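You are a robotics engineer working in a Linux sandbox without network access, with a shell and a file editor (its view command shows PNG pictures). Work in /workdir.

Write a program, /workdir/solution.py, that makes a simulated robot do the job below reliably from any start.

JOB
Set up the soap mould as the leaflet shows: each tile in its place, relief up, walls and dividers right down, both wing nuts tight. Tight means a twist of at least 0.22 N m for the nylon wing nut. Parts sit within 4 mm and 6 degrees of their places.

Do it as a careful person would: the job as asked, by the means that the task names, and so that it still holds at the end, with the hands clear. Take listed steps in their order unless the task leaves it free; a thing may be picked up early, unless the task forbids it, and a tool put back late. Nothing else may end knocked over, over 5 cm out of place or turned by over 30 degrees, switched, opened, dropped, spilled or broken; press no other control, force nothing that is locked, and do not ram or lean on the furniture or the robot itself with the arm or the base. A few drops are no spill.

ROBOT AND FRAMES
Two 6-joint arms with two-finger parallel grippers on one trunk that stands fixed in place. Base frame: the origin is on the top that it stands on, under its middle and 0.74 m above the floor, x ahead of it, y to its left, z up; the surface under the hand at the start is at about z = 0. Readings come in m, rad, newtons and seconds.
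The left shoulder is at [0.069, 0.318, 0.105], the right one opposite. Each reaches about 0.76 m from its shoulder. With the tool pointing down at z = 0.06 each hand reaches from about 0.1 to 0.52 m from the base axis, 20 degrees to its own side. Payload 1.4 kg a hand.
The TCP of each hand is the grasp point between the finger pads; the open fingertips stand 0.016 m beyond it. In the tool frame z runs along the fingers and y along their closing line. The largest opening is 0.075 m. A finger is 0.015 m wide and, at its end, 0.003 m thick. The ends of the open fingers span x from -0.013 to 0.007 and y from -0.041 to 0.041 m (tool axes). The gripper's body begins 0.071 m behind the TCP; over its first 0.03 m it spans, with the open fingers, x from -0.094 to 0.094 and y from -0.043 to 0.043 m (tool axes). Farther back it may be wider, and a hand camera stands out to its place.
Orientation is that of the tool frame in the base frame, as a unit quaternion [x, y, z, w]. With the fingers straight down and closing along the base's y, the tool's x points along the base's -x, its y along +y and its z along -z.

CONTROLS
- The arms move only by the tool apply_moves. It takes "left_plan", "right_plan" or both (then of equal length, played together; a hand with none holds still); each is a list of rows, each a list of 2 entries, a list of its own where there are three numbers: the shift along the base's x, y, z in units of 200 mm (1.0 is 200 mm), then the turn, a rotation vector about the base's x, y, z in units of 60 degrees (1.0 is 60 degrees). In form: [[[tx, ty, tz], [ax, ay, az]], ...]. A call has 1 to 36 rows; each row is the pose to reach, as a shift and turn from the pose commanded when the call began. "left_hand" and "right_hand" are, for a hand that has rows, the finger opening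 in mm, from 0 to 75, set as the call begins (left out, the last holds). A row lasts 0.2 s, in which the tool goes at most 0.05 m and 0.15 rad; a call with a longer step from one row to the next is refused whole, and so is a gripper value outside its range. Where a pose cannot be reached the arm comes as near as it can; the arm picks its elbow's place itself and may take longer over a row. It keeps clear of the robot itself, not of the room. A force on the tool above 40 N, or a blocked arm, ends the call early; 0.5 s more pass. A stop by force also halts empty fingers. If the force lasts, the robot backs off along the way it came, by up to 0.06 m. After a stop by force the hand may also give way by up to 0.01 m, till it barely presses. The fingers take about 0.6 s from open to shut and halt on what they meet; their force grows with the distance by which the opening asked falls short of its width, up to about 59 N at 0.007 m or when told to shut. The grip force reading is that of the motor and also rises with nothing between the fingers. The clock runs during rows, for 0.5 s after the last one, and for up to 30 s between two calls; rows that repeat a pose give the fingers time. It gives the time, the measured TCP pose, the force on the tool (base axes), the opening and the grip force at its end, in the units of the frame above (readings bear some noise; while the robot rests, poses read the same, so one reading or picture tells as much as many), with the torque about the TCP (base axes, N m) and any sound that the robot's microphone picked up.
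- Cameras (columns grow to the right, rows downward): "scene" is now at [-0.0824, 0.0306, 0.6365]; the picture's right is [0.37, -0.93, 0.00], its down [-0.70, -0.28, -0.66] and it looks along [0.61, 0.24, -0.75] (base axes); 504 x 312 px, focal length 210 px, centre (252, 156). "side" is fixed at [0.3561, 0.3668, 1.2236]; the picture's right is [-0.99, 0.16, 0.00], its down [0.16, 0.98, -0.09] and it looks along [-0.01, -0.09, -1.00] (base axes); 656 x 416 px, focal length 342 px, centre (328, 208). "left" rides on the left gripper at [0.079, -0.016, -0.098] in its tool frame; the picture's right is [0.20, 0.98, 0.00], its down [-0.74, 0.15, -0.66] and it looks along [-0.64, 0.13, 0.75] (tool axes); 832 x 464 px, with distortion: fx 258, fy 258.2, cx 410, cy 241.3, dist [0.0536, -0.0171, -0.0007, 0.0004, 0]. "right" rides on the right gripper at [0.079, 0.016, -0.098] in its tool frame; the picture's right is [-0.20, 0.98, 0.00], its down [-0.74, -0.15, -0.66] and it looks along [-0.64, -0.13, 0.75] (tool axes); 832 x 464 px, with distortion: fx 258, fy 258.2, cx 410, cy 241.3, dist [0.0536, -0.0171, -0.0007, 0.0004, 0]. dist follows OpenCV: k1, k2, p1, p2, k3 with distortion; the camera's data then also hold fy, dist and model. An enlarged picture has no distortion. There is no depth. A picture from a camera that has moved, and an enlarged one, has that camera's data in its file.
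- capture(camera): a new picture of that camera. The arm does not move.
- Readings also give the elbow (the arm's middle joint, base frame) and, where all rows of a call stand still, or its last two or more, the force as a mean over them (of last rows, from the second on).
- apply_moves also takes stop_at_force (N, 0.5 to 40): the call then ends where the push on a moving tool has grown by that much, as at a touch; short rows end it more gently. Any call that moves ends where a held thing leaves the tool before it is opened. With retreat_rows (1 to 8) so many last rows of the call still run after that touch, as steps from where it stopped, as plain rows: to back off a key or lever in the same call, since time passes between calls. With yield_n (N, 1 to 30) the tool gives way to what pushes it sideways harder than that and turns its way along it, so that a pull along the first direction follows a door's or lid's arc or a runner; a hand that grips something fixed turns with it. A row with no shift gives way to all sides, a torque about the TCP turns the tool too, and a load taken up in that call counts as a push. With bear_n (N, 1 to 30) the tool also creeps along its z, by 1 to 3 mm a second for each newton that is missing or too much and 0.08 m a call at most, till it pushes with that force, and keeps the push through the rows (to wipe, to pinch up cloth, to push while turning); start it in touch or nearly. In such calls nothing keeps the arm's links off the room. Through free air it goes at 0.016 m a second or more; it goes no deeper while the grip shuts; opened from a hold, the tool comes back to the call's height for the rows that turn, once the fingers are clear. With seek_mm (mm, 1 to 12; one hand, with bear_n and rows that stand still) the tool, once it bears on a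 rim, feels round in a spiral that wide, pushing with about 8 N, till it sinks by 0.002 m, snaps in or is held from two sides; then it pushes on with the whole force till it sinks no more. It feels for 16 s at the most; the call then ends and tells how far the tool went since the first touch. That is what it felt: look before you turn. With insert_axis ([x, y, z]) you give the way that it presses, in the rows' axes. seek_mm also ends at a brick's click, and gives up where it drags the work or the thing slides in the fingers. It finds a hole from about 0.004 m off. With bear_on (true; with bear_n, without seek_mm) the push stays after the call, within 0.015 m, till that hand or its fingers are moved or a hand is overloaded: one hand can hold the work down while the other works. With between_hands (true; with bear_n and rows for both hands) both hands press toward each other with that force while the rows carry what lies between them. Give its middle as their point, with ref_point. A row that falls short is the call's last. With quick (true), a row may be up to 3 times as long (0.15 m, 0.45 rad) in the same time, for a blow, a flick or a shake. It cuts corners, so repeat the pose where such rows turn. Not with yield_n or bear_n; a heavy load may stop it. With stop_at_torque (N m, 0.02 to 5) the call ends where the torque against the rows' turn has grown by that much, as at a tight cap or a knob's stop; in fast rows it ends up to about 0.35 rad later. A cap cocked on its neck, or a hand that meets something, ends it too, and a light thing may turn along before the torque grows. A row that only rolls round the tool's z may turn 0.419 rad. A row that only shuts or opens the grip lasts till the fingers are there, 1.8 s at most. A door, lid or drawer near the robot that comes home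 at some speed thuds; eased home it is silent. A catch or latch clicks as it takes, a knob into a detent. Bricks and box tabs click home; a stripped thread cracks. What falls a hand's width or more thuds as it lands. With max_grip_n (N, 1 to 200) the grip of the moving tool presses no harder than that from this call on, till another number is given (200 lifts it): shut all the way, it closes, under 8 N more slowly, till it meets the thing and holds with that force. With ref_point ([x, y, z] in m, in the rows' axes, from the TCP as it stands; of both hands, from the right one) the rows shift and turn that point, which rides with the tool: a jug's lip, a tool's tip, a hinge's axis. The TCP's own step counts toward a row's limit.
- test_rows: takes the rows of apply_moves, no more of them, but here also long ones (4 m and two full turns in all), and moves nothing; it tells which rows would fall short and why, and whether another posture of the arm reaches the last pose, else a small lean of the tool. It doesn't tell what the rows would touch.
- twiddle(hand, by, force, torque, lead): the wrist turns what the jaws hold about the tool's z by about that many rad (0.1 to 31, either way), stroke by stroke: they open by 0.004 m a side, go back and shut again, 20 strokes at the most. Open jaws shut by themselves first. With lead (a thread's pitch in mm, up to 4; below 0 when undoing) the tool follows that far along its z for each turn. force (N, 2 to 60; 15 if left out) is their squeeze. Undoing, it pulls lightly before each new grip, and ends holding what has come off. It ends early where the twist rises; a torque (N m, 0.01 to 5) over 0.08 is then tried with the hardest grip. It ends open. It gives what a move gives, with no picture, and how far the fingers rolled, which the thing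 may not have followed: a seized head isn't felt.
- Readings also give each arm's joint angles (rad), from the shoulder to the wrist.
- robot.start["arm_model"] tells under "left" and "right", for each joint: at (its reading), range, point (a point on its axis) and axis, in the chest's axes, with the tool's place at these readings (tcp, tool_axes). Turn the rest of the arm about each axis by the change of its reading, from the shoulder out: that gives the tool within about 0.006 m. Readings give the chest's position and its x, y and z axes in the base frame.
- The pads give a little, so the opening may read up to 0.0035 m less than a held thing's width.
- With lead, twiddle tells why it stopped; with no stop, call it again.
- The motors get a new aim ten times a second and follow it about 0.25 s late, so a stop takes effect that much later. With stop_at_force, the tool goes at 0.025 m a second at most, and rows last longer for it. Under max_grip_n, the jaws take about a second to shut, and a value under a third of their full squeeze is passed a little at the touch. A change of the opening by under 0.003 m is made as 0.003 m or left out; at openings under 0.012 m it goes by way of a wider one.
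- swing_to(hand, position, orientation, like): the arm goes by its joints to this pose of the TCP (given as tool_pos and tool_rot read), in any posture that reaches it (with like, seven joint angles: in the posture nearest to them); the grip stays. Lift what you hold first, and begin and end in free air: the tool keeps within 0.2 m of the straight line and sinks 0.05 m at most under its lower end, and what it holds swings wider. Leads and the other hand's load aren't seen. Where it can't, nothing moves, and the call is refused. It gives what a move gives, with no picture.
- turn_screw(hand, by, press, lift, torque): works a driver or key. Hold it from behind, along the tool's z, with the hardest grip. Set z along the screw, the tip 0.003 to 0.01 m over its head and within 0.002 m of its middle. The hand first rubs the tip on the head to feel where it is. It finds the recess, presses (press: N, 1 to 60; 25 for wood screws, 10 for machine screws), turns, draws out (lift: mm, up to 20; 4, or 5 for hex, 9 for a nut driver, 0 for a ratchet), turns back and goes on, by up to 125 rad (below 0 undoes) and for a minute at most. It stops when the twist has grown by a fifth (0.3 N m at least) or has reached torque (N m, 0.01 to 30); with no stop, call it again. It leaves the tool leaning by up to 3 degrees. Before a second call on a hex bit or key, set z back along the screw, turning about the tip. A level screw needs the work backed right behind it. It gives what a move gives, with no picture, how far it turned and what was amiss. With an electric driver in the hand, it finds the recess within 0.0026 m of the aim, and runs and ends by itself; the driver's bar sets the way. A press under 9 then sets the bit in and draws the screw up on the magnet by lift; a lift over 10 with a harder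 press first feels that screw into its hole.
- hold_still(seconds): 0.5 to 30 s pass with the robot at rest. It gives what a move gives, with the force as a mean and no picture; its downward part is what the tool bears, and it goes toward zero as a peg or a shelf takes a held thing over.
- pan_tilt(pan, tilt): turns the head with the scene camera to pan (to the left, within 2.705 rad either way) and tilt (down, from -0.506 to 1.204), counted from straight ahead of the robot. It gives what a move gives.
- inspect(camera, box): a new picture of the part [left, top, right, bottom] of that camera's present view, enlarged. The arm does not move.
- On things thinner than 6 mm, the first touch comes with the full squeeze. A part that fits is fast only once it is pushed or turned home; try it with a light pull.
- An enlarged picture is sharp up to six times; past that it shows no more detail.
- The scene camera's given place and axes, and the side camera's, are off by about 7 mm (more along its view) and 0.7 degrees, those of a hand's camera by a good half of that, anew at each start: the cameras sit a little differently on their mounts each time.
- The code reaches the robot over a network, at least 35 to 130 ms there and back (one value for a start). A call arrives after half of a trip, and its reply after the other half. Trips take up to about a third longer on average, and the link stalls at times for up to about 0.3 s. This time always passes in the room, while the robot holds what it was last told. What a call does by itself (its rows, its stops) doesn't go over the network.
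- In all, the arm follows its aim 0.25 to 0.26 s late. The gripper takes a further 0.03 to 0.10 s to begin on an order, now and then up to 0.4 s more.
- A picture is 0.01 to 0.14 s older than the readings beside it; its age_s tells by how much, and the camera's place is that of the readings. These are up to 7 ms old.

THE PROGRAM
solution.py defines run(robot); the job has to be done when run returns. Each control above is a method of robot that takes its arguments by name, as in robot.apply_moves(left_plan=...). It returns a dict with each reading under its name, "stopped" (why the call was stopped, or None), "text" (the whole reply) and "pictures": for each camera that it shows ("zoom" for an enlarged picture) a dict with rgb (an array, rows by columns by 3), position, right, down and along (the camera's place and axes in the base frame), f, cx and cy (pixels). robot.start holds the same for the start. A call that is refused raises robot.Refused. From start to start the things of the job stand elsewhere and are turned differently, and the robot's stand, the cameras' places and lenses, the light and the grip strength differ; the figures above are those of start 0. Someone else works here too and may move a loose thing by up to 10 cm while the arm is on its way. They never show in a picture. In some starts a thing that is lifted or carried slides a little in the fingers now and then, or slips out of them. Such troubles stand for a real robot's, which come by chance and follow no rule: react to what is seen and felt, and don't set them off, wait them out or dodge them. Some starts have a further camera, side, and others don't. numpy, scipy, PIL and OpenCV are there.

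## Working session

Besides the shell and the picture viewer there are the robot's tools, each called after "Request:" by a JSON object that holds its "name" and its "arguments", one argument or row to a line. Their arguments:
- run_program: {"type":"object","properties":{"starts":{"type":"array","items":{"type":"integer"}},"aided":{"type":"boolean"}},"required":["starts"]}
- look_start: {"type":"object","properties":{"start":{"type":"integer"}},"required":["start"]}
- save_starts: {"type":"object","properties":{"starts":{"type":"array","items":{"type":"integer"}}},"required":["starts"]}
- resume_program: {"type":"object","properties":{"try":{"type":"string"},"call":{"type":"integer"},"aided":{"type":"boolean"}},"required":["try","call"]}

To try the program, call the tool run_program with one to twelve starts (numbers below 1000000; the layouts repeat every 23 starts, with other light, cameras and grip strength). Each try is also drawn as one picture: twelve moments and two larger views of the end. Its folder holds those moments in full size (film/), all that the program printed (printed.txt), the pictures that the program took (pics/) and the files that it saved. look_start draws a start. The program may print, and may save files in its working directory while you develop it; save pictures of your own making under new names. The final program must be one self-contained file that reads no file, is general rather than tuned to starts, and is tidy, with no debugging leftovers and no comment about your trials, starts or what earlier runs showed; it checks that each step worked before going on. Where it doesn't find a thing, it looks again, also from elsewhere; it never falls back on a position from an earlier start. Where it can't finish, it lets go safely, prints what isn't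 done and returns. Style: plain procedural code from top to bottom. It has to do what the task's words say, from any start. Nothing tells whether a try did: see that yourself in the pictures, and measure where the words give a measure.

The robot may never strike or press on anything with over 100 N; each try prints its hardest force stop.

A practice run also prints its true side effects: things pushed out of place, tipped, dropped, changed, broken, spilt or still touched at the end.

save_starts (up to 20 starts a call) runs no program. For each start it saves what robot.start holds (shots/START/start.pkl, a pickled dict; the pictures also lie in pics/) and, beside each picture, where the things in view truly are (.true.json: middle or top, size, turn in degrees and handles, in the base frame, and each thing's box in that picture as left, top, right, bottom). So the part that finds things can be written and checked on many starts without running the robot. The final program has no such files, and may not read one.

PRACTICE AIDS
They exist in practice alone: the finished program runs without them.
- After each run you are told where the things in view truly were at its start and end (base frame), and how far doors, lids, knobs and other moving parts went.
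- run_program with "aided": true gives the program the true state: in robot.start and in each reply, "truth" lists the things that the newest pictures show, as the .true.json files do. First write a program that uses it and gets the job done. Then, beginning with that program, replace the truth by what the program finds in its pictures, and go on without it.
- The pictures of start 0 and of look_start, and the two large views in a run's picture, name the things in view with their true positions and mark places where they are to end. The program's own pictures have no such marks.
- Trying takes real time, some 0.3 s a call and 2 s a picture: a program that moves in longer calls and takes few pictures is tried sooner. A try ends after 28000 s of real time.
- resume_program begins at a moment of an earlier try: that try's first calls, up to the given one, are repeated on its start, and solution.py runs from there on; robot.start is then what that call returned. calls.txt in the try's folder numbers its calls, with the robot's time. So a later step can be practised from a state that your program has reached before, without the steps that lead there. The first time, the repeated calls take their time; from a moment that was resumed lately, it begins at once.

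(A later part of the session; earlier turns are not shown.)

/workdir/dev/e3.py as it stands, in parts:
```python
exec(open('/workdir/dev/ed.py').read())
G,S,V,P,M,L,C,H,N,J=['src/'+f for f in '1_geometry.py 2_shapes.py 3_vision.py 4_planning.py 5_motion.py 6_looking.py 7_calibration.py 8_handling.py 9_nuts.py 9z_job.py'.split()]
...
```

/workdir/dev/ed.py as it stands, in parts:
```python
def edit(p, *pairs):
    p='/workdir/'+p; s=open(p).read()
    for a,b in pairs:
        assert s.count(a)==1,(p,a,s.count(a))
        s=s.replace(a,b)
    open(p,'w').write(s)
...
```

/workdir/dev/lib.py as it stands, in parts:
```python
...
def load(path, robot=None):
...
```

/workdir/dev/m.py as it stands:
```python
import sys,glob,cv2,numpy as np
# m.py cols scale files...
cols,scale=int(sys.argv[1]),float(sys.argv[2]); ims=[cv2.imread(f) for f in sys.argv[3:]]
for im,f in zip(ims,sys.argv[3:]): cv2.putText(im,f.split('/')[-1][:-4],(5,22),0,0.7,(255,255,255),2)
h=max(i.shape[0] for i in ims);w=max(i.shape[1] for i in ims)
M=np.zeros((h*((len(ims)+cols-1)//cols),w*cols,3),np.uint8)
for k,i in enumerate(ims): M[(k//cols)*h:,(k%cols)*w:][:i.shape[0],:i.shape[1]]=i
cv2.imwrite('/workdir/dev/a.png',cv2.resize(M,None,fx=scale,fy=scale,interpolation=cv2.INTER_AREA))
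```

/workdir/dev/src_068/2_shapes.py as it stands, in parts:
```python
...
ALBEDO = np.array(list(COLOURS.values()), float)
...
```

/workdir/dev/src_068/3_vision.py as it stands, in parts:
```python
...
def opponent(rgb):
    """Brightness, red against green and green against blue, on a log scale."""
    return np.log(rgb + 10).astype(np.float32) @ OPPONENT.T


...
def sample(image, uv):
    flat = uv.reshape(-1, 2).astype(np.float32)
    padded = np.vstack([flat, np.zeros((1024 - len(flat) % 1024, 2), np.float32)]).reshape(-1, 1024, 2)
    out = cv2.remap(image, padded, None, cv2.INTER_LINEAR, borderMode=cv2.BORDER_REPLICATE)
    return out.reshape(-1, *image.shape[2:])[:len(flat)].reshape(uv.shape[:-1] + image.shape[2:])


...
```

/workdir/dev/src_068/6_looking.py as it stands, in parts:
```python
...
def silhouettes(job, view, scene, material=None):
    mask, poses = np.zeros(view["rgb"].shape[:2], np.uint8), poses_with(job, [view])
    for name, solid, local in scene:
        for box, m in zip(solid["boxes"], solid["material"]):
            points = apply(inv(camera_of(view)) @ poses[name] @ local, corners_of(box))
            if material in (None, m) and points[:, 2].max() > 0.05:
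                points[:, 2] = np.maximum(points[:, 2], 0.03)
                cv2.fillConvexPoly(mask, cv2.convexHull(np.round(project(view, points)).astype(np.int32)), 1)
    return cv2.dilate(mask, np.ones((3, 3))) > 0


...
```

```bash
cd /workdir; cat src/7_calibration.py; grep -n 'with_materials\|\.mean(\|median' src/*.py | cut -c1-160; python3 - <<'E'
import pickle,glob
for r in ('146','147','145'):
    f=sorted(glob.glob(f'/workdir/runs/069_start{r}/state_*.pkl'))
    for g in (f[0],f[-1]): print(g[-25:],pickle.load(open(g,'rb'))['bench colour'])
E
```

```text
# ---------------------------------------------------------------- calibrating the arms and cameras on the parts

FINGERTIP = np.array([0.0, 0.0, 0.016])


def fingertips_seen(job, arm):
    """Where the point between the fingertips lies for the hand's camera, or None if the fingers show badly."""
    views = []
    for width in (0.02, 0.075):
        set_jaws(job, arm, width)
        view = look(job, arm, apply(tool(job, arm), np.array(cuboid(-30, 15, -55, 55, -20, 25)) / 1000))
        view["only here"] = [("hand", FINGERS[k], shift(0, k * opening(job, arm) / 2, 0)) for k in (-1, 1)]
        views.append(dict(view, body="camera", mount=np.eye(4)))
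    nominal = job["nominal mount"][arm]
    poses = search(views, [], {"hand": np.eye(4), "camera": nominal}, ["camera"], {"hand"}, 3.5, 0.1)
    result = fit(views, [], poses, [prior("camera", None, nominal, 4, 0.2)], {"hand"}, (5, 3, 2), 2.0)
    return apply(inv(result["poses"]["camera"]), FINGERTIP) if result["share"]["hand"] > 0.7 else None


def viewpoints(job, arm, centres, count, earlier=()):
    """Joint angles, as unlike each other and the earlier ones as may be, to look at a centre from a safe height."""
    rng, chosen, n = np.random.default_rng(job["setbacks"]), list(earlier), 800
    centre = rng.choice(centres, n) + [0, 0, 0.02]
    bearing = np.arctan2(*(centre - arm_foot(arm)).T[1::-1])
    R = (rz(bearing) @ ry(-rng.uniform(-0.2, 0.9, n))
         @ rx(rng.uniform(-0.45, 0.45, n)) @ rz(rng.uniform(-1.2, 1.2, n)) @ DOWN)
    tools = pose(R, centre - R[:, :, 2] * rng.uniform(0.14, 0.21, (n, 1)))
    q, margin = joints_for(job, arm, tools)
    room = np.minimum(clearance(tools, hand_balls(arm, 0.075), obstacles(job)),
                      room_for_arm(job, arm, q, obstacles(job)))
    q = q[(margin > 0.1) & (tools[:, 2, 3] > 0.14) & (room > 0.035)]
    while len(q) and len(chosen) < len(earlier) + count:
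        gaps = norm((q[:, None] - chosen) * [3, 2, 2, 1, 1, 0.6]).min(1) if chosen else -norm(q - q.mean(0))
        chosen.append(q[gaps.argmax()])
    return chosen[len(earlier):]


def landmarks(job):
    return {name for name in job["poses"] if job["kind"][name] != "nut"}


def total_share(result, names):
    found = sum(result["share"][name] * result["count"][name] for name in names)
    return found / (sum(result["count"][name] for name in names) + 10)


def anchored(job, view, mm, degrees):
    """The view with its camera's pose fitted to the parts in it; None if that fails."""
    body, scene, poses, names = view["body"], bench_scene(job), poses_with(job, [view]), landmarks(job)
    for spread in (1, 2, 0.5, 3):
        start = search([view], scene, poses, [body], names, spread * mm,
                       spread * degrees, view["pose"] @ shift(0, 0, 0.1))
        result = fit([view], scene, start, [prior(body, None, start[body], 10, 2)], names, (8, 5, 3), 5.0)
        if total_share(result, names) > 0.55:
            return dict(view, pose=result["poses"][body], covariance=result["covariance"][body], maps={})
    return None


def adjust(job, views):
    """Fits the parts and the views' cameras to one another."""
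    poses, names = poses_with(job, views), landmarks(job)
    priors = [prior(view["body"], None, view["pose"], 6, 0.6) for view in views]
    priors += [belief(job, name, poses) for name in names]
    result = fit(views, bench_scene(job), poses, priors, names, (6, 4, 3, 2), 6.0)
    job["poses"].update({name: result["poses"][name] for name in names})
    start = result["poses"]
    for view in views:
        alone = fit([view], bench_scene(job), start,
                    [prior(view["body"], None, start[view["body"]], 10, 2)], names, (2,), 6.0)
        view.update(pose=alone["poses"][view["body"]], covariance=alone["covariance"][view["body"]])


def solve_calibration(job, source, views, fingertips=None):
    """Finds how an arm or the head stands, how its joints misread and how its camera sits. Gives each view's misfit."""
    views = [view for view in views if view["source"] == source]
    mount_sigma = np.repeat([0.007, 0.012] if source == "head" else [0.004, 0.005], 3)
    sigma = np.r_[0.015, 0.015, 0.004, 0.012, 0.02, 0.02, np.full(6, 0.03), mount_sigma]
    floor = np.diag(np.repeat([0.0007, 0.003], 3) ** 2)
    weights = [np.linalg.cholesky(inv(4 * view["covariance"] + floor)).T for view in views]

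    def residuals(x):
        stand, joint_error, mount = (x * sigma).reshape(3, 6)
        job["stand"][source] = nudged(np.eye(4), stand)
        job["mount"][source] = nudged(job["nominal mount"][source], mount)
        job["calibration"][source] = job["joint_error"][source] = joint_error
        misfits = []
        for view, weight in zip(views, weights):
            T = job["stand"][source] @ view["reading"] if source == "head" else tool_for(job, source, view["reading"])
            misfits.append(weight @ offset(T @ job["mount"][source] @ inv(view["mount"]), view["pose"]))
        if fingertips is not None:
            misfits.append((apply(job["mount"][source], fingertips) - FINGERTIP) / 0.0003)
        return np.concatenate(misfits + [x])

    best = least_squares(residuals, np.zeros(len(sigma)), loss="soft_l1", f_scale=2, max_nfev=25).x
    return norm(residuals(best)[:6 * len(views)].reshape(-1, 6))


def align_head(job, views):
    """Makes the head's views agree with one another, by way of the parts that are known so far."""
    fitted = list(filter(None, (anchored(job, view, 8, 1) for view in views)))
    adjust(job, fitted)
    solve_calibration(job, "head", fitted)
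    for view in views:
        view["pose"] = job["stand"]["head"] @ view["reading"] @ job["mount"]["head"] @ inv(view["mount"])
    adjust(job, views)


def calibrate(job, head_views):
    """Has each hand look at the parts from several sides, and works out the errors of the arms and the head."""
    fingertips, views = dict.fromkeys(ARMS), []
    for arm in ARMS:
        rest(job, arm)
        fingertips[arm], count, visited = fingertips_seen(job, arm), 0, []
        solve_calibration(job, arm, views, fingertips[arm])
        for names in [["base"]] * 4 + [sorted(landmarks(job))] * 5:
            visited += viewpoints(job, arm, [job["poses"][name][:3, 3] for name in names], 1, visited)
            travel(job, arm, visited[-1] if visited else Q_REST)
            if fingertips[arm] is None:
                fingertips[arm] = fingertips_seen(job, arm)
            whole = view_of(job, arm, enlarged(job, arm, (0, 0) + job["lens"][arm]["rgb"].shape[1::-1]))
            view = anchored(job, kept(job, whole), *((4, 0.7) if count else (12, 2.0)))
            if view:
                views, count = views + [view], count + 1
                solve_calibration(job, arm, views, fingertips[arm])
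        if count < 4:
            raise Setback(f"the {arm} hand's camera does not find the parts")
    adjust(job, views)
    find_rack(job, views)
    views += [anchored(job, view, 4, 0.4) or view for view in head_views]
    adjust(job, views)
    for source in ARMS + ["head"]:
        if np.median(solve_calibration(job, source, views, fingertips.get(source))) > 5:
            raise Setback(f"the pictures from the {source} camera do not agree")
    job["calibrated"] = True
src/2_shapes.py:134:    return SHAPES[kind]["box"].mean(0)
src/3_vision.py:237:    stray = max(np.median(norm(places(d[:50], view, points) - places(d[:1], view, points)))
src/4_planning.py:42:    T, half = T @ pose(p=box.mean(0)), (box[1] - box[0]) / 2
src/4_planning.py:167:                    off_centre = (touch.mean(0) - middle(kind)) * [1, 1, 0.3]
src/6_looking.py:40:        x, y, z = points.mean(0)
src/6_looking.py:208:def with_materials(job, view):
src/6_looking.py:216:        job["bench colour"][view["source"]] = np.median(sample(view["rgb"], uv[shown]), 0)
src/6_looking.py:226:                lit=colour[..., 0] > tints[..., 0].mean(1)[nearest])
src/6_looking.py:242:    return with_materials(job, kept(job, view_of(job, "head", dict(quarters[0][0], rgb=rgb))))
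src/6_looking.py:266:    return top, inside, np.c_[around, np.full(len(around), np.median(top[:, 2]))]
src/6_looking.py:284:    xy = camera[:2, 3] + rays[:, :2] * (np.median(groups[0][:, 2]) - camera[2, 3]) / np.minimum(rays[:, 2:], -0.01)
src/7_calibration.py:34:        gaps = norm((q[:, None] - chosen) * [3, 2, 2, 1, 1, 0.6]).min(1) if chosen else -norm(q - q.mean(0))
src/7_calibration.py:133:        if np.median(solve_calibration(job, source, views, fingertips.get(source))) > 5:
src/7z_fallen.py:129:            views.append(with_materials(job, dict(view, pose=result["poses"][view["body"]])))
src/8_handling.py:180:        by_blocks, by_walls = ends[:, 0].mean(), np.mean([(to_goal @ T)[0, 3] for T in placed_of(job, "wall")])
src/9_nuts.py:113:        twist = torque - np.median(stroke["idle"])
9_start146/state_0073.pkl {'head': array([133.76746, 105.75403,  82.68627], dtype=float32)}
9_start146/state_1081.pkl {'head': array([133.76746, 105.75403,  82.68627], dtype=float32), 'right': array([nan, nan, nan], dtype=float32), 'left': array([162.88257 , 132.0863  , 100.462204], dtype=float32)}
9_start147/state_0073.pkl {'head': array([126.74109 ,  98.229614,  74.3067  ], dtype=float32)}
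9_start147/state_0926.pkl {'head': array([126.74109 ,  98.229614,  74.3067  ], dtype=float32), 'right': array([nan, nan, nan], dtype=float32)}
9_start145/state_0073.pkl {'head': array([126.258286, 102.572556,  79.47284 ], dtype=float32)}
9_start145/state_0946.pkl {'head': array([126.258286, 102.572556,  79.47284 ], dtype=float32), 'right': array([124.64121, 100.45883,  73.66382], dtype=float32)}
```

```bash
cd /workdir; grep -B10 -A22 '!!!! the right' runs/069_start146/trace.txt | grep -v 'marks\|out_of\|fit guess\|find_group' | cut -c1-170; echo; grep -B8 -A25 '!!!! the block' runs/069_start146/trace.txt | grep -v 'marks\|out_of\|fit guess\|find_group' | cut -c1-170
```

```text
173 misfit leaf [8.2 28.5] [8.1 -0.7 28. -0.7 -0.4 0. ]
182 line_up [0.2 2.2 1.6 0.7 -0.3 0.2] F[0 2 8] lag[0 -14 -15]
183 lower [0.2 1.9 12.7 1.1 -0.7 0.3] z 46.5 F[-3 0 16] lag[0 -15 -28]
185 fit locate x1 right 0.95/1226 [-0.5 0.9 1.2 0.1 -0.2 0.2] | leaf 1 0.98/184 [-0.1 0. 0. 0. -0.1 0. ]
185 misfit leaf [4.9 13.1] [1.9 -4.2 12.1 -1.3 0.8 0.5]
186 scrub z 47.8 F[-2 0 13] lag[-1 -15 -28]
187 lower [-0.8 4.6 13.2 1.7 -0.6 0.8] z 46.9 F[-4 -2 21] lag[0 -17 -41]
189 fit locate x1 right 0.95/1206 [0. 0.3 0.5 0.1 -0.1 0.1] | leaf 1 0.98/185 [0. 0. 0. 0. 0. 0.]
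189 misfit leaf [5.4 12.6] [1.3 -4.7 11.6 -2. 0.3 0.8]
192 line_up SETBACK the right hand meets something while lining up
192 !!!! the right hand meets something while lining up
192 ==== take_stock t=359 real=355 placed=4 600MB
204 survey 2 views 
204 ==== next_move t=369 real=368 placed=4 600MB
204 plan_move leaf 1 right g14 seat cost 2.9 [332 -66 18]
207 fit locate x1 right 0.93/1433 [0.4 0. -0.2 0.2 0. 0. ] | leaf 1 0.97/171 [0. 0. 0. 0. 0.1 -0.1]
207 misfit leaf [7.1 31.9] [6.8 -1.4 31.5 -0.9 -0.1 0.3]
209 line_up [0.3 -0.3 -2.1 0. 0. -0.2] F[-1 0 0] lag[1 -3 -5]
210 lower [0.8 -1. 5.3 -0.1 -0.4 -0.3] z 39.1 F[0 0 6] lag[0 -2 -10]
212 fit locate x2 right 0.92/1342 [-0.4 0.6 0.2 -0.1 -0.1 0.3] | leaf 1 0.93/123 [1.3 0.1 2.1 -0.1 -0.8 -0.1]
212 misfit leaf [1. 2.] [0.4 -0.5 1.1 0.1 1.4 0.2]
214 set_jaws right 50.0 -> 50.2 0.1 at [328.2 -67.8 39.8] F[0 0 0] lag[1 2 1]
217 fit locate x1 right 0.94/1503 [0.4 -0.5 -0.6 -0.1 0. -0.3] | leaf 1 0.98/155 [0.1 0.4 0. 0. 0.2 0. ]
217 misfit leaf [0.5 0.1] [0.1 0.4 0. 0. 0.2 0. ]
217 ==== next_move t=385 real=386 placed=5 600MB
217 plan_move flower 1 right g555 seat cost 3.2 [189 -37 18]
219 fit sight x1 right 0.94/203 [0. 0. 0.5 0. 0.1 0. ] | flower 1 0.99/203 [0.1 0.1 0. 0. 0. -0.1]

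327 misfit wall [0.4 0.4] [-0.1 0.4 -0.2 0.3 0.2 0. ]
327 ==== next_move t=522 real=484 placed=8 600MB
327 plan_move block 1 right g1000 seat cost 1.2 [146 -1 17]
329 fit sight x1 right 0.93/213 [0. 0. 0.5 0. 0.1 0. ] | block 1 0.97/213 [0. 0.2 0. 0. 0. -0.1]
330 line_up [-0.2 -1.2 0.4 0.1 -0.4 0.3] F[1 0 0] lag[-2 -2 -5]
331 reach [-0.3 -1.5 -0.9 -0.2 -0.2 0.3] F[0 -2 1] lag[-1 0 -4] q[-1.4 0.7 20.8 10. 14.3 -16.1]
332 set_jaws right 0.0 -> 29.8 51.9 at [323.3 -359.7 39.8] F[-2 0 1] lag[-1 0 -4]
334 STOPPED apply_moves stopped in row 5 (right hand): the held thing left the tool; the commanded pose is now the measured one
334 !!!! the block slipped out of the fingers
334 ==== take_stock t=538 real=492 placed=8 600MB
346 survey 2 views block 1:0.94[323 -355 0]
346 best_guess block 1 head 7 0.96 [323 -355 -1] up[0. 0. 100.] yaw 173 1s
351 best_guess block 1 right 3 0.98 [323 -354 0] up[0. 0. 100.] yaw 173 1s
351 misfit block [398.8 -17.9] [-245.1 310.1 -18. 0. 0.2 4.7]
351 misfit block [313.5 32.1] [-0.7 -310.1 32.1 -7.4 179.7 0. ]
351 ==== next_move t=567 real=513 placed=8 600MB
351 plan_move block 1 right g37 seat cost 1.7 [385 -50 17]
353 fit sight x1 right 0.93/196 [0. 0. 0.4 0.1 0. 0. ] | block 1 0.98/196 [0.2 0. 0. 0. 0. 0.6]
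355 line_up [0.3 0. -2.4 0.4 0.2 -0.2] F[1 0 1] lag[-2 0 -2]
356 reach [-0.6 1.8 1.3 0.3 -0.3 -0.2] F[0 0 1] lag[-2 -2 -3] q[-1. 0.6 20.8 10.1 19.5 15.8]
357 reach [0.1 0.5 -0.2 0.1 -0.1 0.1] F[-1 1 -1] lag[-2 -3 -3] q[-1.1 0.7 20.8 10. 19.5 15.8]
358 set_jaws right 0.0 -> 29.8 52.1 at [323.5 -350.1 39.8] F[1 0 2] lag[-2 -2 -3]
363 fit locate x1 right 0.86/1780 [-0.1 0.1 -0.4 0. 0.1 -0.1] | block 1 0.94/217 [-0.1 -0.1 -0.8 0.3 0.1 0.2]
363 misfit block [3.7 90.3] [-0.3 -3.3 89.1 -1.1 0.8 -1.1]
365 line_up [-0.4 0. 0.3 -0.2 -0.1 0.1] F[2 1 0] lag[-1 3 6]
366 lower [0. 0.6 -0.5 -0.2 0. 0.1] z 126.4 F[2 1 0] lag[-1 2 7]
366 wall_faces [52.1 -52.3]
```

```bash
cd /workdir; grep -B24 '!!!! the right' runs/069_start146/trace.txt | grep -v 'marks\|out_of\|fit guess\|find_group' | cut -c1-190 | head -14; ls runs/069_start146/*.pkl | grep -v state; ls runs/069_start146/fit_01[6-9]*; grep -n -A12 'guess_' dev/trace.py | head -30; python3 dev/m.py 1 0.9 runs/069_start146/fit_0173_locate.jpg runs/069_start146/fit_0185_locate.jpg runs/069_start146/fit_0189_locate.jpg
```

```text
158 line_up [-0.6 -0.5 -0.4 -0.1 0. -0.1] F[0 0 1] lag[0 -1 -6]
159 lower [0.3 -0.4 1.5 -0.3 -0.1 -0.2] z 36.9 F[0 0 6] lag[-1 -1 -7]
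159 misfit flower [0.7 -0.3] [0.5 -0.4 -0.5 -0.2 -0.2 -0.2]
161 set_jaws right 65.0 -> 65.3 0.1 at [337.4 -13.6 37.4] F[-1 -1 0] lag[0 0 1]
164 fit locate x1 right 0.89/1493 [0.4 0. -0.5 0. 0. -0.1] | flower 2 0.98/182 [-0.1 -0.5 0. 0.1 0.2 0. ]
164 misfit flower [0.5 0.1] [-0.1 -0.5 0. 0.1 0.2 0. ]
164 ==== next_move t=313 real=315 placed=4 600MB
164 plan_move leaf 1 right g14 seat cost 3.2 [333 -66 17]
166 fit sight x1 right 0.94/203 [0. 0. 0.7 0.1 0.1 0. ] | leaf 1 0.99/203 [0. 0. 0. 0. 0. -0.2]
167 line_up [-0.6 0.4 -1.4 -0.1 0.5 0.3] F[1 0 0] lag[-1 -2 -8]
168 reach [-0.7 0.5 -1.1 0. 0. 0.2] F[1 0 2] lag[-1 -3 -7] q[0.6 6. 14.7 7.3 16.2 0.4]
169 set_jaws right 0.0 -> 46.1 52.2 at [505.7 -282.7 17.9] F[-1 0 2] lag[-1 -2 -7]
173 fit locate x1 right 0.94/1270 [0.8 0.1 -0.3 0.2 0. -0.1] | leaf 1 0.97/190 [0.9 0.1 -0.5 0. 0.2 0.2]
173 misfit leaf [8.2 28.5] [8.1 -0.7 28. -0.7 -0.4 0. ]
runs/069_start146/guess_0346_bloc.pkl
runs/069_start146/guess_0351_bloc.pkl
runs/069_start146/guess_0871_nut .pkl
runs/069_start146/guess_0875_nut .pkl
runs/069_start146/fit_0164_locate.jpg
runs/069_start146/fit_0166_sight.jpg
runs/069_start146/fit_0173_locate.jpg
runs/069_start146/fit_0185_locate.jpg
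runs/069_start146/fit_0189_locate.jpg
146:        show_fit('guess_' + views[0]['source'])
147-    st = {k: v for k, v in job.items() if k not in ('robot', 'now', 'lens', 'placed')}
148:    pickle.dump((st, [dict(v, maps={}, rgb=v['rgb'].astype(np.uint8)) for v in views], name, guesses), open(f"guess_{CALLS[0]:04d}_{name[:4]}.pkl", 'wb'))
149-    return o
150-_play = play
151-def play(job, arm, path, *a, **k):
152-    first = job['command'][arm]
153-    o = _play(job, arm, path, *a, **k)
154-    if o and ('limit at 40' in o or 'blocked' in o or 'reach' in o):
155-        log('   was at', (first * 100).round(), 'now', (joints(job, arm) * 100).round(), forces(job, arm))
156-        pickle.dump((first, path, job['now']['text']), open(f'rows_{CALLS[0]:04d}.pkl', 'wb')); save_state(job)
157-        if 'QUIT_AT_STOP' in globals(): raise SystemExit
158-    return o
159-JOB = {}; _begin = begin
160-def begin(robot):
```

View /workdir/dev/a.png

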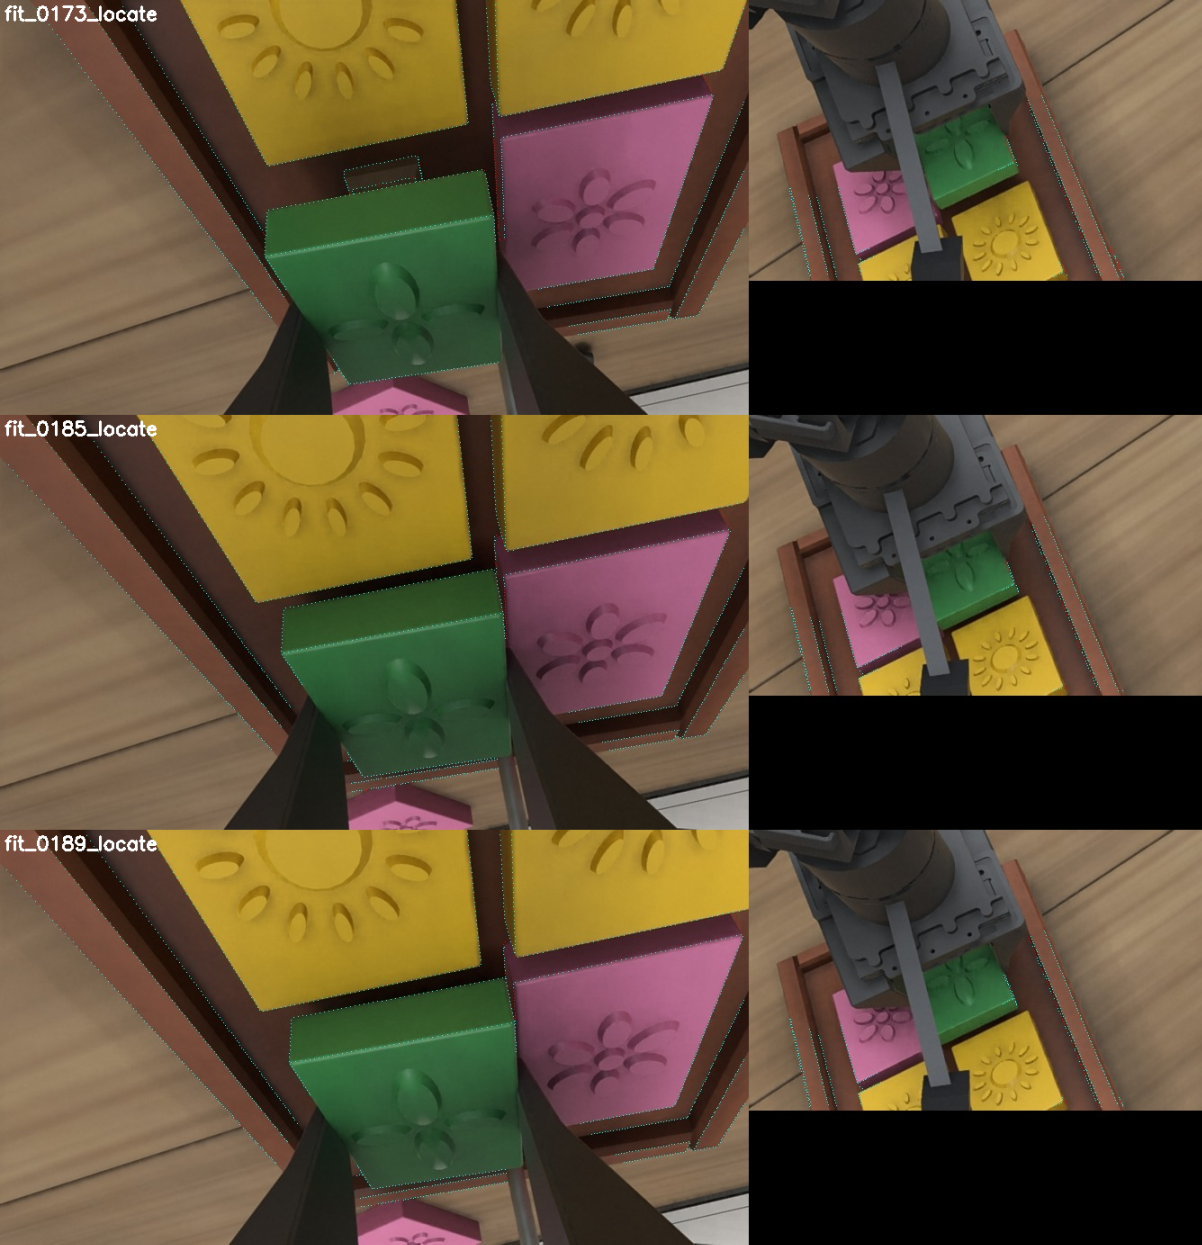

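```bash
cd /workdir; cat > dev/q4.py <<'E'
__name__='x'
exec(open('/workdir/dev/lib.py').read())
for f in sorted(glob.glob('runs/06[89]_*/guess_*.pkl')):
    job,views,name,guesses=pickle.load(open(f,'rb'))
    if views[0]['source']=='head': continue
    out=[]
    for v in views:
        cov=[round(float(silhouettes(job,v,[s]).mean()),2) for s in v['only here']]
        out.append((round(float(silhouettes(job,v,v['only here']).mean()),2),[(k,c) for k,c in enumerate(cov) if c>0.3]))
    print(f[5:],views[0]['source'],out)
E
python3 dev/q4.py
```

```text
068_start143/guess_0574_nut .pkl left [(0.03, []), (0.0, [])]
068_start143/guess_0736_nut .pkl right [(0.64, [(12, 0.64)]), (0.91, [(12, 0.91)])]
068_start144/guess_0305_bloc.pkl right [(0.11, []), (0.18, [])]
068_start144/guess_0521_clea.pkl left [(0.07, []), (0.09, [])]
068_start144/guess_0800_nut .pkl left [(0.1, []), (0.11, [])]
068_start164/guess_0202_leaf.pkl left [(0.04, []), (1.0, [(5, 1.0)])]
068_start164/guess_0249_flow.pkl right [(0.03, []), (0.09, [])]
068_start164/guess_0275_flow.pkl right [(0.08, []), (0.01, [])]
068_start164/guess_0824_nut .pkl left [(0.07, []), (0.01, [])]
068_start168/guess_0136_sun .pkl right [(0.05, []), (0.2, [])]
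068_start168/guess_0249_sun .pkl right [(0.08, []), (0.09, [])]
068_start183/guess_0218_flow.pkl right [(0.07, []), (0.08, [])]
068_start183/guess_0745_nut .pkl left [(0.0, []), (0.02, [])]
068_start183/guess_0774_nut .pkl left [(1.0, [(4, 1.0), (5, 1.0)]), (0.02, [])]
068_start184/guess_0232_flow.pkl right [(0.08, []), (0.05, [])]
068_start184/guess_0766_nut .pkl left [(0.09, []), (0.01, [])]
069_start145/guess_0217_sun .pkl right [(0.08, []), (0.09, [])]
069_start146/guess_0351_bloc.pkl right [(1.0, [(11, 1.0), (12, 1.0)]), (1.0, [(11, 1.0)])]
069_start146/guess_0875_nut .pkl left [(0.11, []), (0.13, [])]
069_start147/guess_0092_leaf.pkl right [(1.0, [(11, 1.0), (12, 1.0)]), (0.83, [(11, 0.79)])]
069_start147/guess_0725_nut .pkl right [(0.05, []), (0.1, [])]
069_start149/guess_0728_nut .pkl right [(0.02, []), (1.0, [(11, 1.0), (12, 0.79)])]
```

```bash
cd /workdir; python3 - <<'E'
exec(open('/workdir/dev/ed.py').read())
edit('src/6_looking.py',
('''                points[:, 2] = np.maximum(points[:, 2], 0.03)
''','''                ahead, behind = points[points[:, 2] > 0.03, None], points[points[:, 2] <= 0.03]
                cuts = ahead + (behind - ahead) * (0.03 - ahead[..., 2:]) / (behind - ahead)[..., 2:]
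                points = np.vstack([*ahead, *cuts])
'''),
('''        job["bench colour"][view["source"]] = np.median(sample(view["rgb"], uv[shown]), 0)
    colour = opponent(view["rgb"] * ALBEDO[0] / job["bench colour"][view["source"]]) - opponent(ALBEDO[0])
''','''        if shown.sum() > 30:
            job["bench colour"][view["source"]] = np.median(sample(view["rgb"], uv[shown]), 0)
    colour = opponent(view["rgb"] * ALBEDO[0] / job["bench colour"].get(view["source"], ALBEDO[0]))
    colour -= opponent(ALBEDO[0])
'''))
E
python3 dev/q4.py; cat src/3_vision.py | sed -n 1,60p
```

```text
068_start143/guess_0574_nut .pkl left [(0.03, []), (0.0, [])]
068_start143/guess_0736_nut .pkl right [(0.11, []), (0.11, [])]
068_start144/guess_0305_bloc.pkl right [(0.11, []), (0.12, [])]
068_start144/guess_0521_clea.pkl left [(0.07, []), (0.09, [])]
068_start144/guess_0800_nut .pkl left [(0.1, []), (0.11, [])]
068_start164/guess_0202_leaf.pkl left [(0.04, []), (0.07, [])]
068_start164/guess_0249_flow.pkl right [(0.03, []), (0.09, [])]
068_start164/guess_0275_flow.pkl right [(0.08, []), (0.01, [])]
068_start164/guess_0824_nut .pkl left [(0.07, []), (0.01, [])]
068_start168/guess_0136_sun .pkl right [(0.05, []), (0.09, [])]
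068_start168/guess_0249_sun .pkl right [(0.08, []), (0.09, [])]
068_start183/guess_0218_flow.pkl right [(0.07, []), (0.08, [])]
068_start183/guess_0745_nut .pkl left [(0.0, []), (0.02, [])]
068_start183/guess_0774_nut .pkl left [(0.08, []), (0.02, [])]
068_start184/guess_0232_flow.pkl right [(0.08, []), (0.05, [])]
068_start184/guess_0766_nut .pkl left [(0.09, []), (0.01, [])]
069_start145/guess_0217_sun .pkl right [(0.08, []), (0.09, [])]
069_start146/guess_0351_bloc.pkl right [(0.13, []), (0.17, [])]
069_start146/guess_0875_nut .pkl left [(0.11, []), (0.13, [])]
069_start147/guess_0092_leaf.pkl right [(0.15, []), (0.06, [])]
069_start147/guess_0725_nut .pkl right [(0.05, []), (0.1, [])]
069_start149/guess_0728_nut .pkl right [(0.02, []), (0.1, [])]

# ---------------------------------------------------------------- fitting shapes to pictures

OPPONENT = np.array([[0.33, 0.33, 0.33], [2.5, -2.5, 0.0], [0.0, 2.0, -2.0]], np.float32)


def opponent(rgb):
    """Brightness, red against green and green against blue, on a log scale."""
    return np.log(rgb + 10).astype(np.float32) @ OPPONENT.T


def camera_pose(picture):
    R = np.array([picture["right"], picture["down"], picture["along"]]).T
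    return pose(Rotation.from_matrix(R).as_matrix(), picture["position"])


def make_view(picture, body, mount):
    """A picture whose camera sits at mount on the named body."""
    return {"rgb": cv2.GaussianBlur(picture["rgb"].astype(np.float32), (0, 0), 0.6), "f": picture["f"],
            "centre": np.array([picture["cx"], picture["cy"]]) - 0.5, "size": np.array(picture["rgb"].shape[1::-1]),
            "body": body, "mount": mount, "reported": camera_pose(picture)}


def project(view, points):
    return view["centre"] + view["f"] * points[..., :2] / np.maximum(points[..., 2:], 1e-3)


def rays_of(view, camera, uv):
    return np.c_[(uv - view["centre"]) / view["f"], np.ones(len(uv))] @ camera[:3, :3].T


def sample(image, uv):
    flat = uv.reshape(-1, 2).astype(np.float32)
    padded = np.vstack([flat, np.zeros((1024 - len(flat) % 1024, 2), np.float32)]).reshape(-1, 1024, 2)
    out = cv2.remap(image, padded, None, cv2.INTER_LINEAR, borderMode=cv2.BORDER_REPLICATE)
    return out.reshape(-1, *image.shape[2:])[:len(flat)].reshape(uv.shape[:-1] + image.shape[2:])


def cast(origin, rays, placed):
    """The first hit of each ray: its depth, material and surface normal. placed holds (name, shape, pose)."""
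    depth = np.where(rays[:, 2] < -1e-6, -origin[2] / np.minimum(rays[:, 2], -1e-6), 9.0)
    material = np.where(depth < 2, MATERIALS.index("table"), MATERIALS.index("room"))
    normal = np.tile([0.0, 0.0, 1.0], (len(rays), 1))
    depth = depth * 1.1 + 0.01
    for _, solid, T in placed:
        o, d = (origin - T[:3, 3]) @ T[:3, :3], rays @ T[:3, :3] + 1e-12
        a, b = (solid["box"][0] - 1e-4 - o) / d, (solid["box"][1] + 1e-4 - o) / d
        near = np.nonzero(np.maximum(np.minimum(a, b).max(1), 0) < np.maximum(a, b).min(1))[0]
        for faces, m in zip(solid["planes"], solid["material"] if len(near) else []):
            slope = faces[:, :3] @ d[near].T + 1e-15
            t = -(faces[:, :3] @ o + faces[:, 3])[:, None] / slope
            t_in = np.where(slope < 0, t, -9)
            enter = t_in.max(0)
            hit = (enter < np.where(slope > 0, t, 9).min(0)) & (enter > 0) & (enter < depth[near])
            k = near[hit]
            depth[k], material[k], normal[k] = enter[hit], m, faces[t_in[:, hit].argmax(0), :3] @ T[:3, :3].T
    return depth, material, normal


def visible_edges(view, scene, poses, wanted, spacing):
```

```bash
cd /workdir && ls runs | tail -8 && wc -l src/*.py && awk 'length>120' src/*.py | wc -l && cat dev/build.sh && cat dev/sum.sh
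```

```text
068_start183
068_start184
069_start145
069_start146
069_start147
069_start148
069_start149
069_start150
   163 src/1_geometry.py
   188 src/2_shapes.py
   252 src/3_vision.py
   560 src/4_planning.py
   187 src/5_motion.py
   421 src/6_looking.py
   135 src/7_calibration.py
   151 src/7z_fallen.py
   328 src/8_handling.py
   190 src/9_nuts.py
   218 src/9z_job.py
  2793 total
0
#!/bin/bash
# build.sh [final | "STATE.pkl STATE.pkl ..." [extra.py]]
cd /workdir
if [ "$1" = final ]; then cat src/[0-9]*.py > solution.py
else (cat src/[0-9]*.py; echo "RESUME = '$1'.split()"; cat dev/trace.py $2) > solution.py; fi
python -c "import ast;ast.parse(open('/workdir/solution.py').read())" && wc -l solution.py
#!/bin/bash
cd /workdir; date; for r in runs/$1_*; do echo "== $r: $(tail -1 $r/printed.txt | cut -c1-150) $(tail -1 $r/trace.txt)"; grep '!!!!' $r/trace.txt | cut -c1-140 | head -12; done
```

```bash
cd /workdir && dev/build.sh && cp -r src dev/src_070
```

```text
2973 solution.py
```

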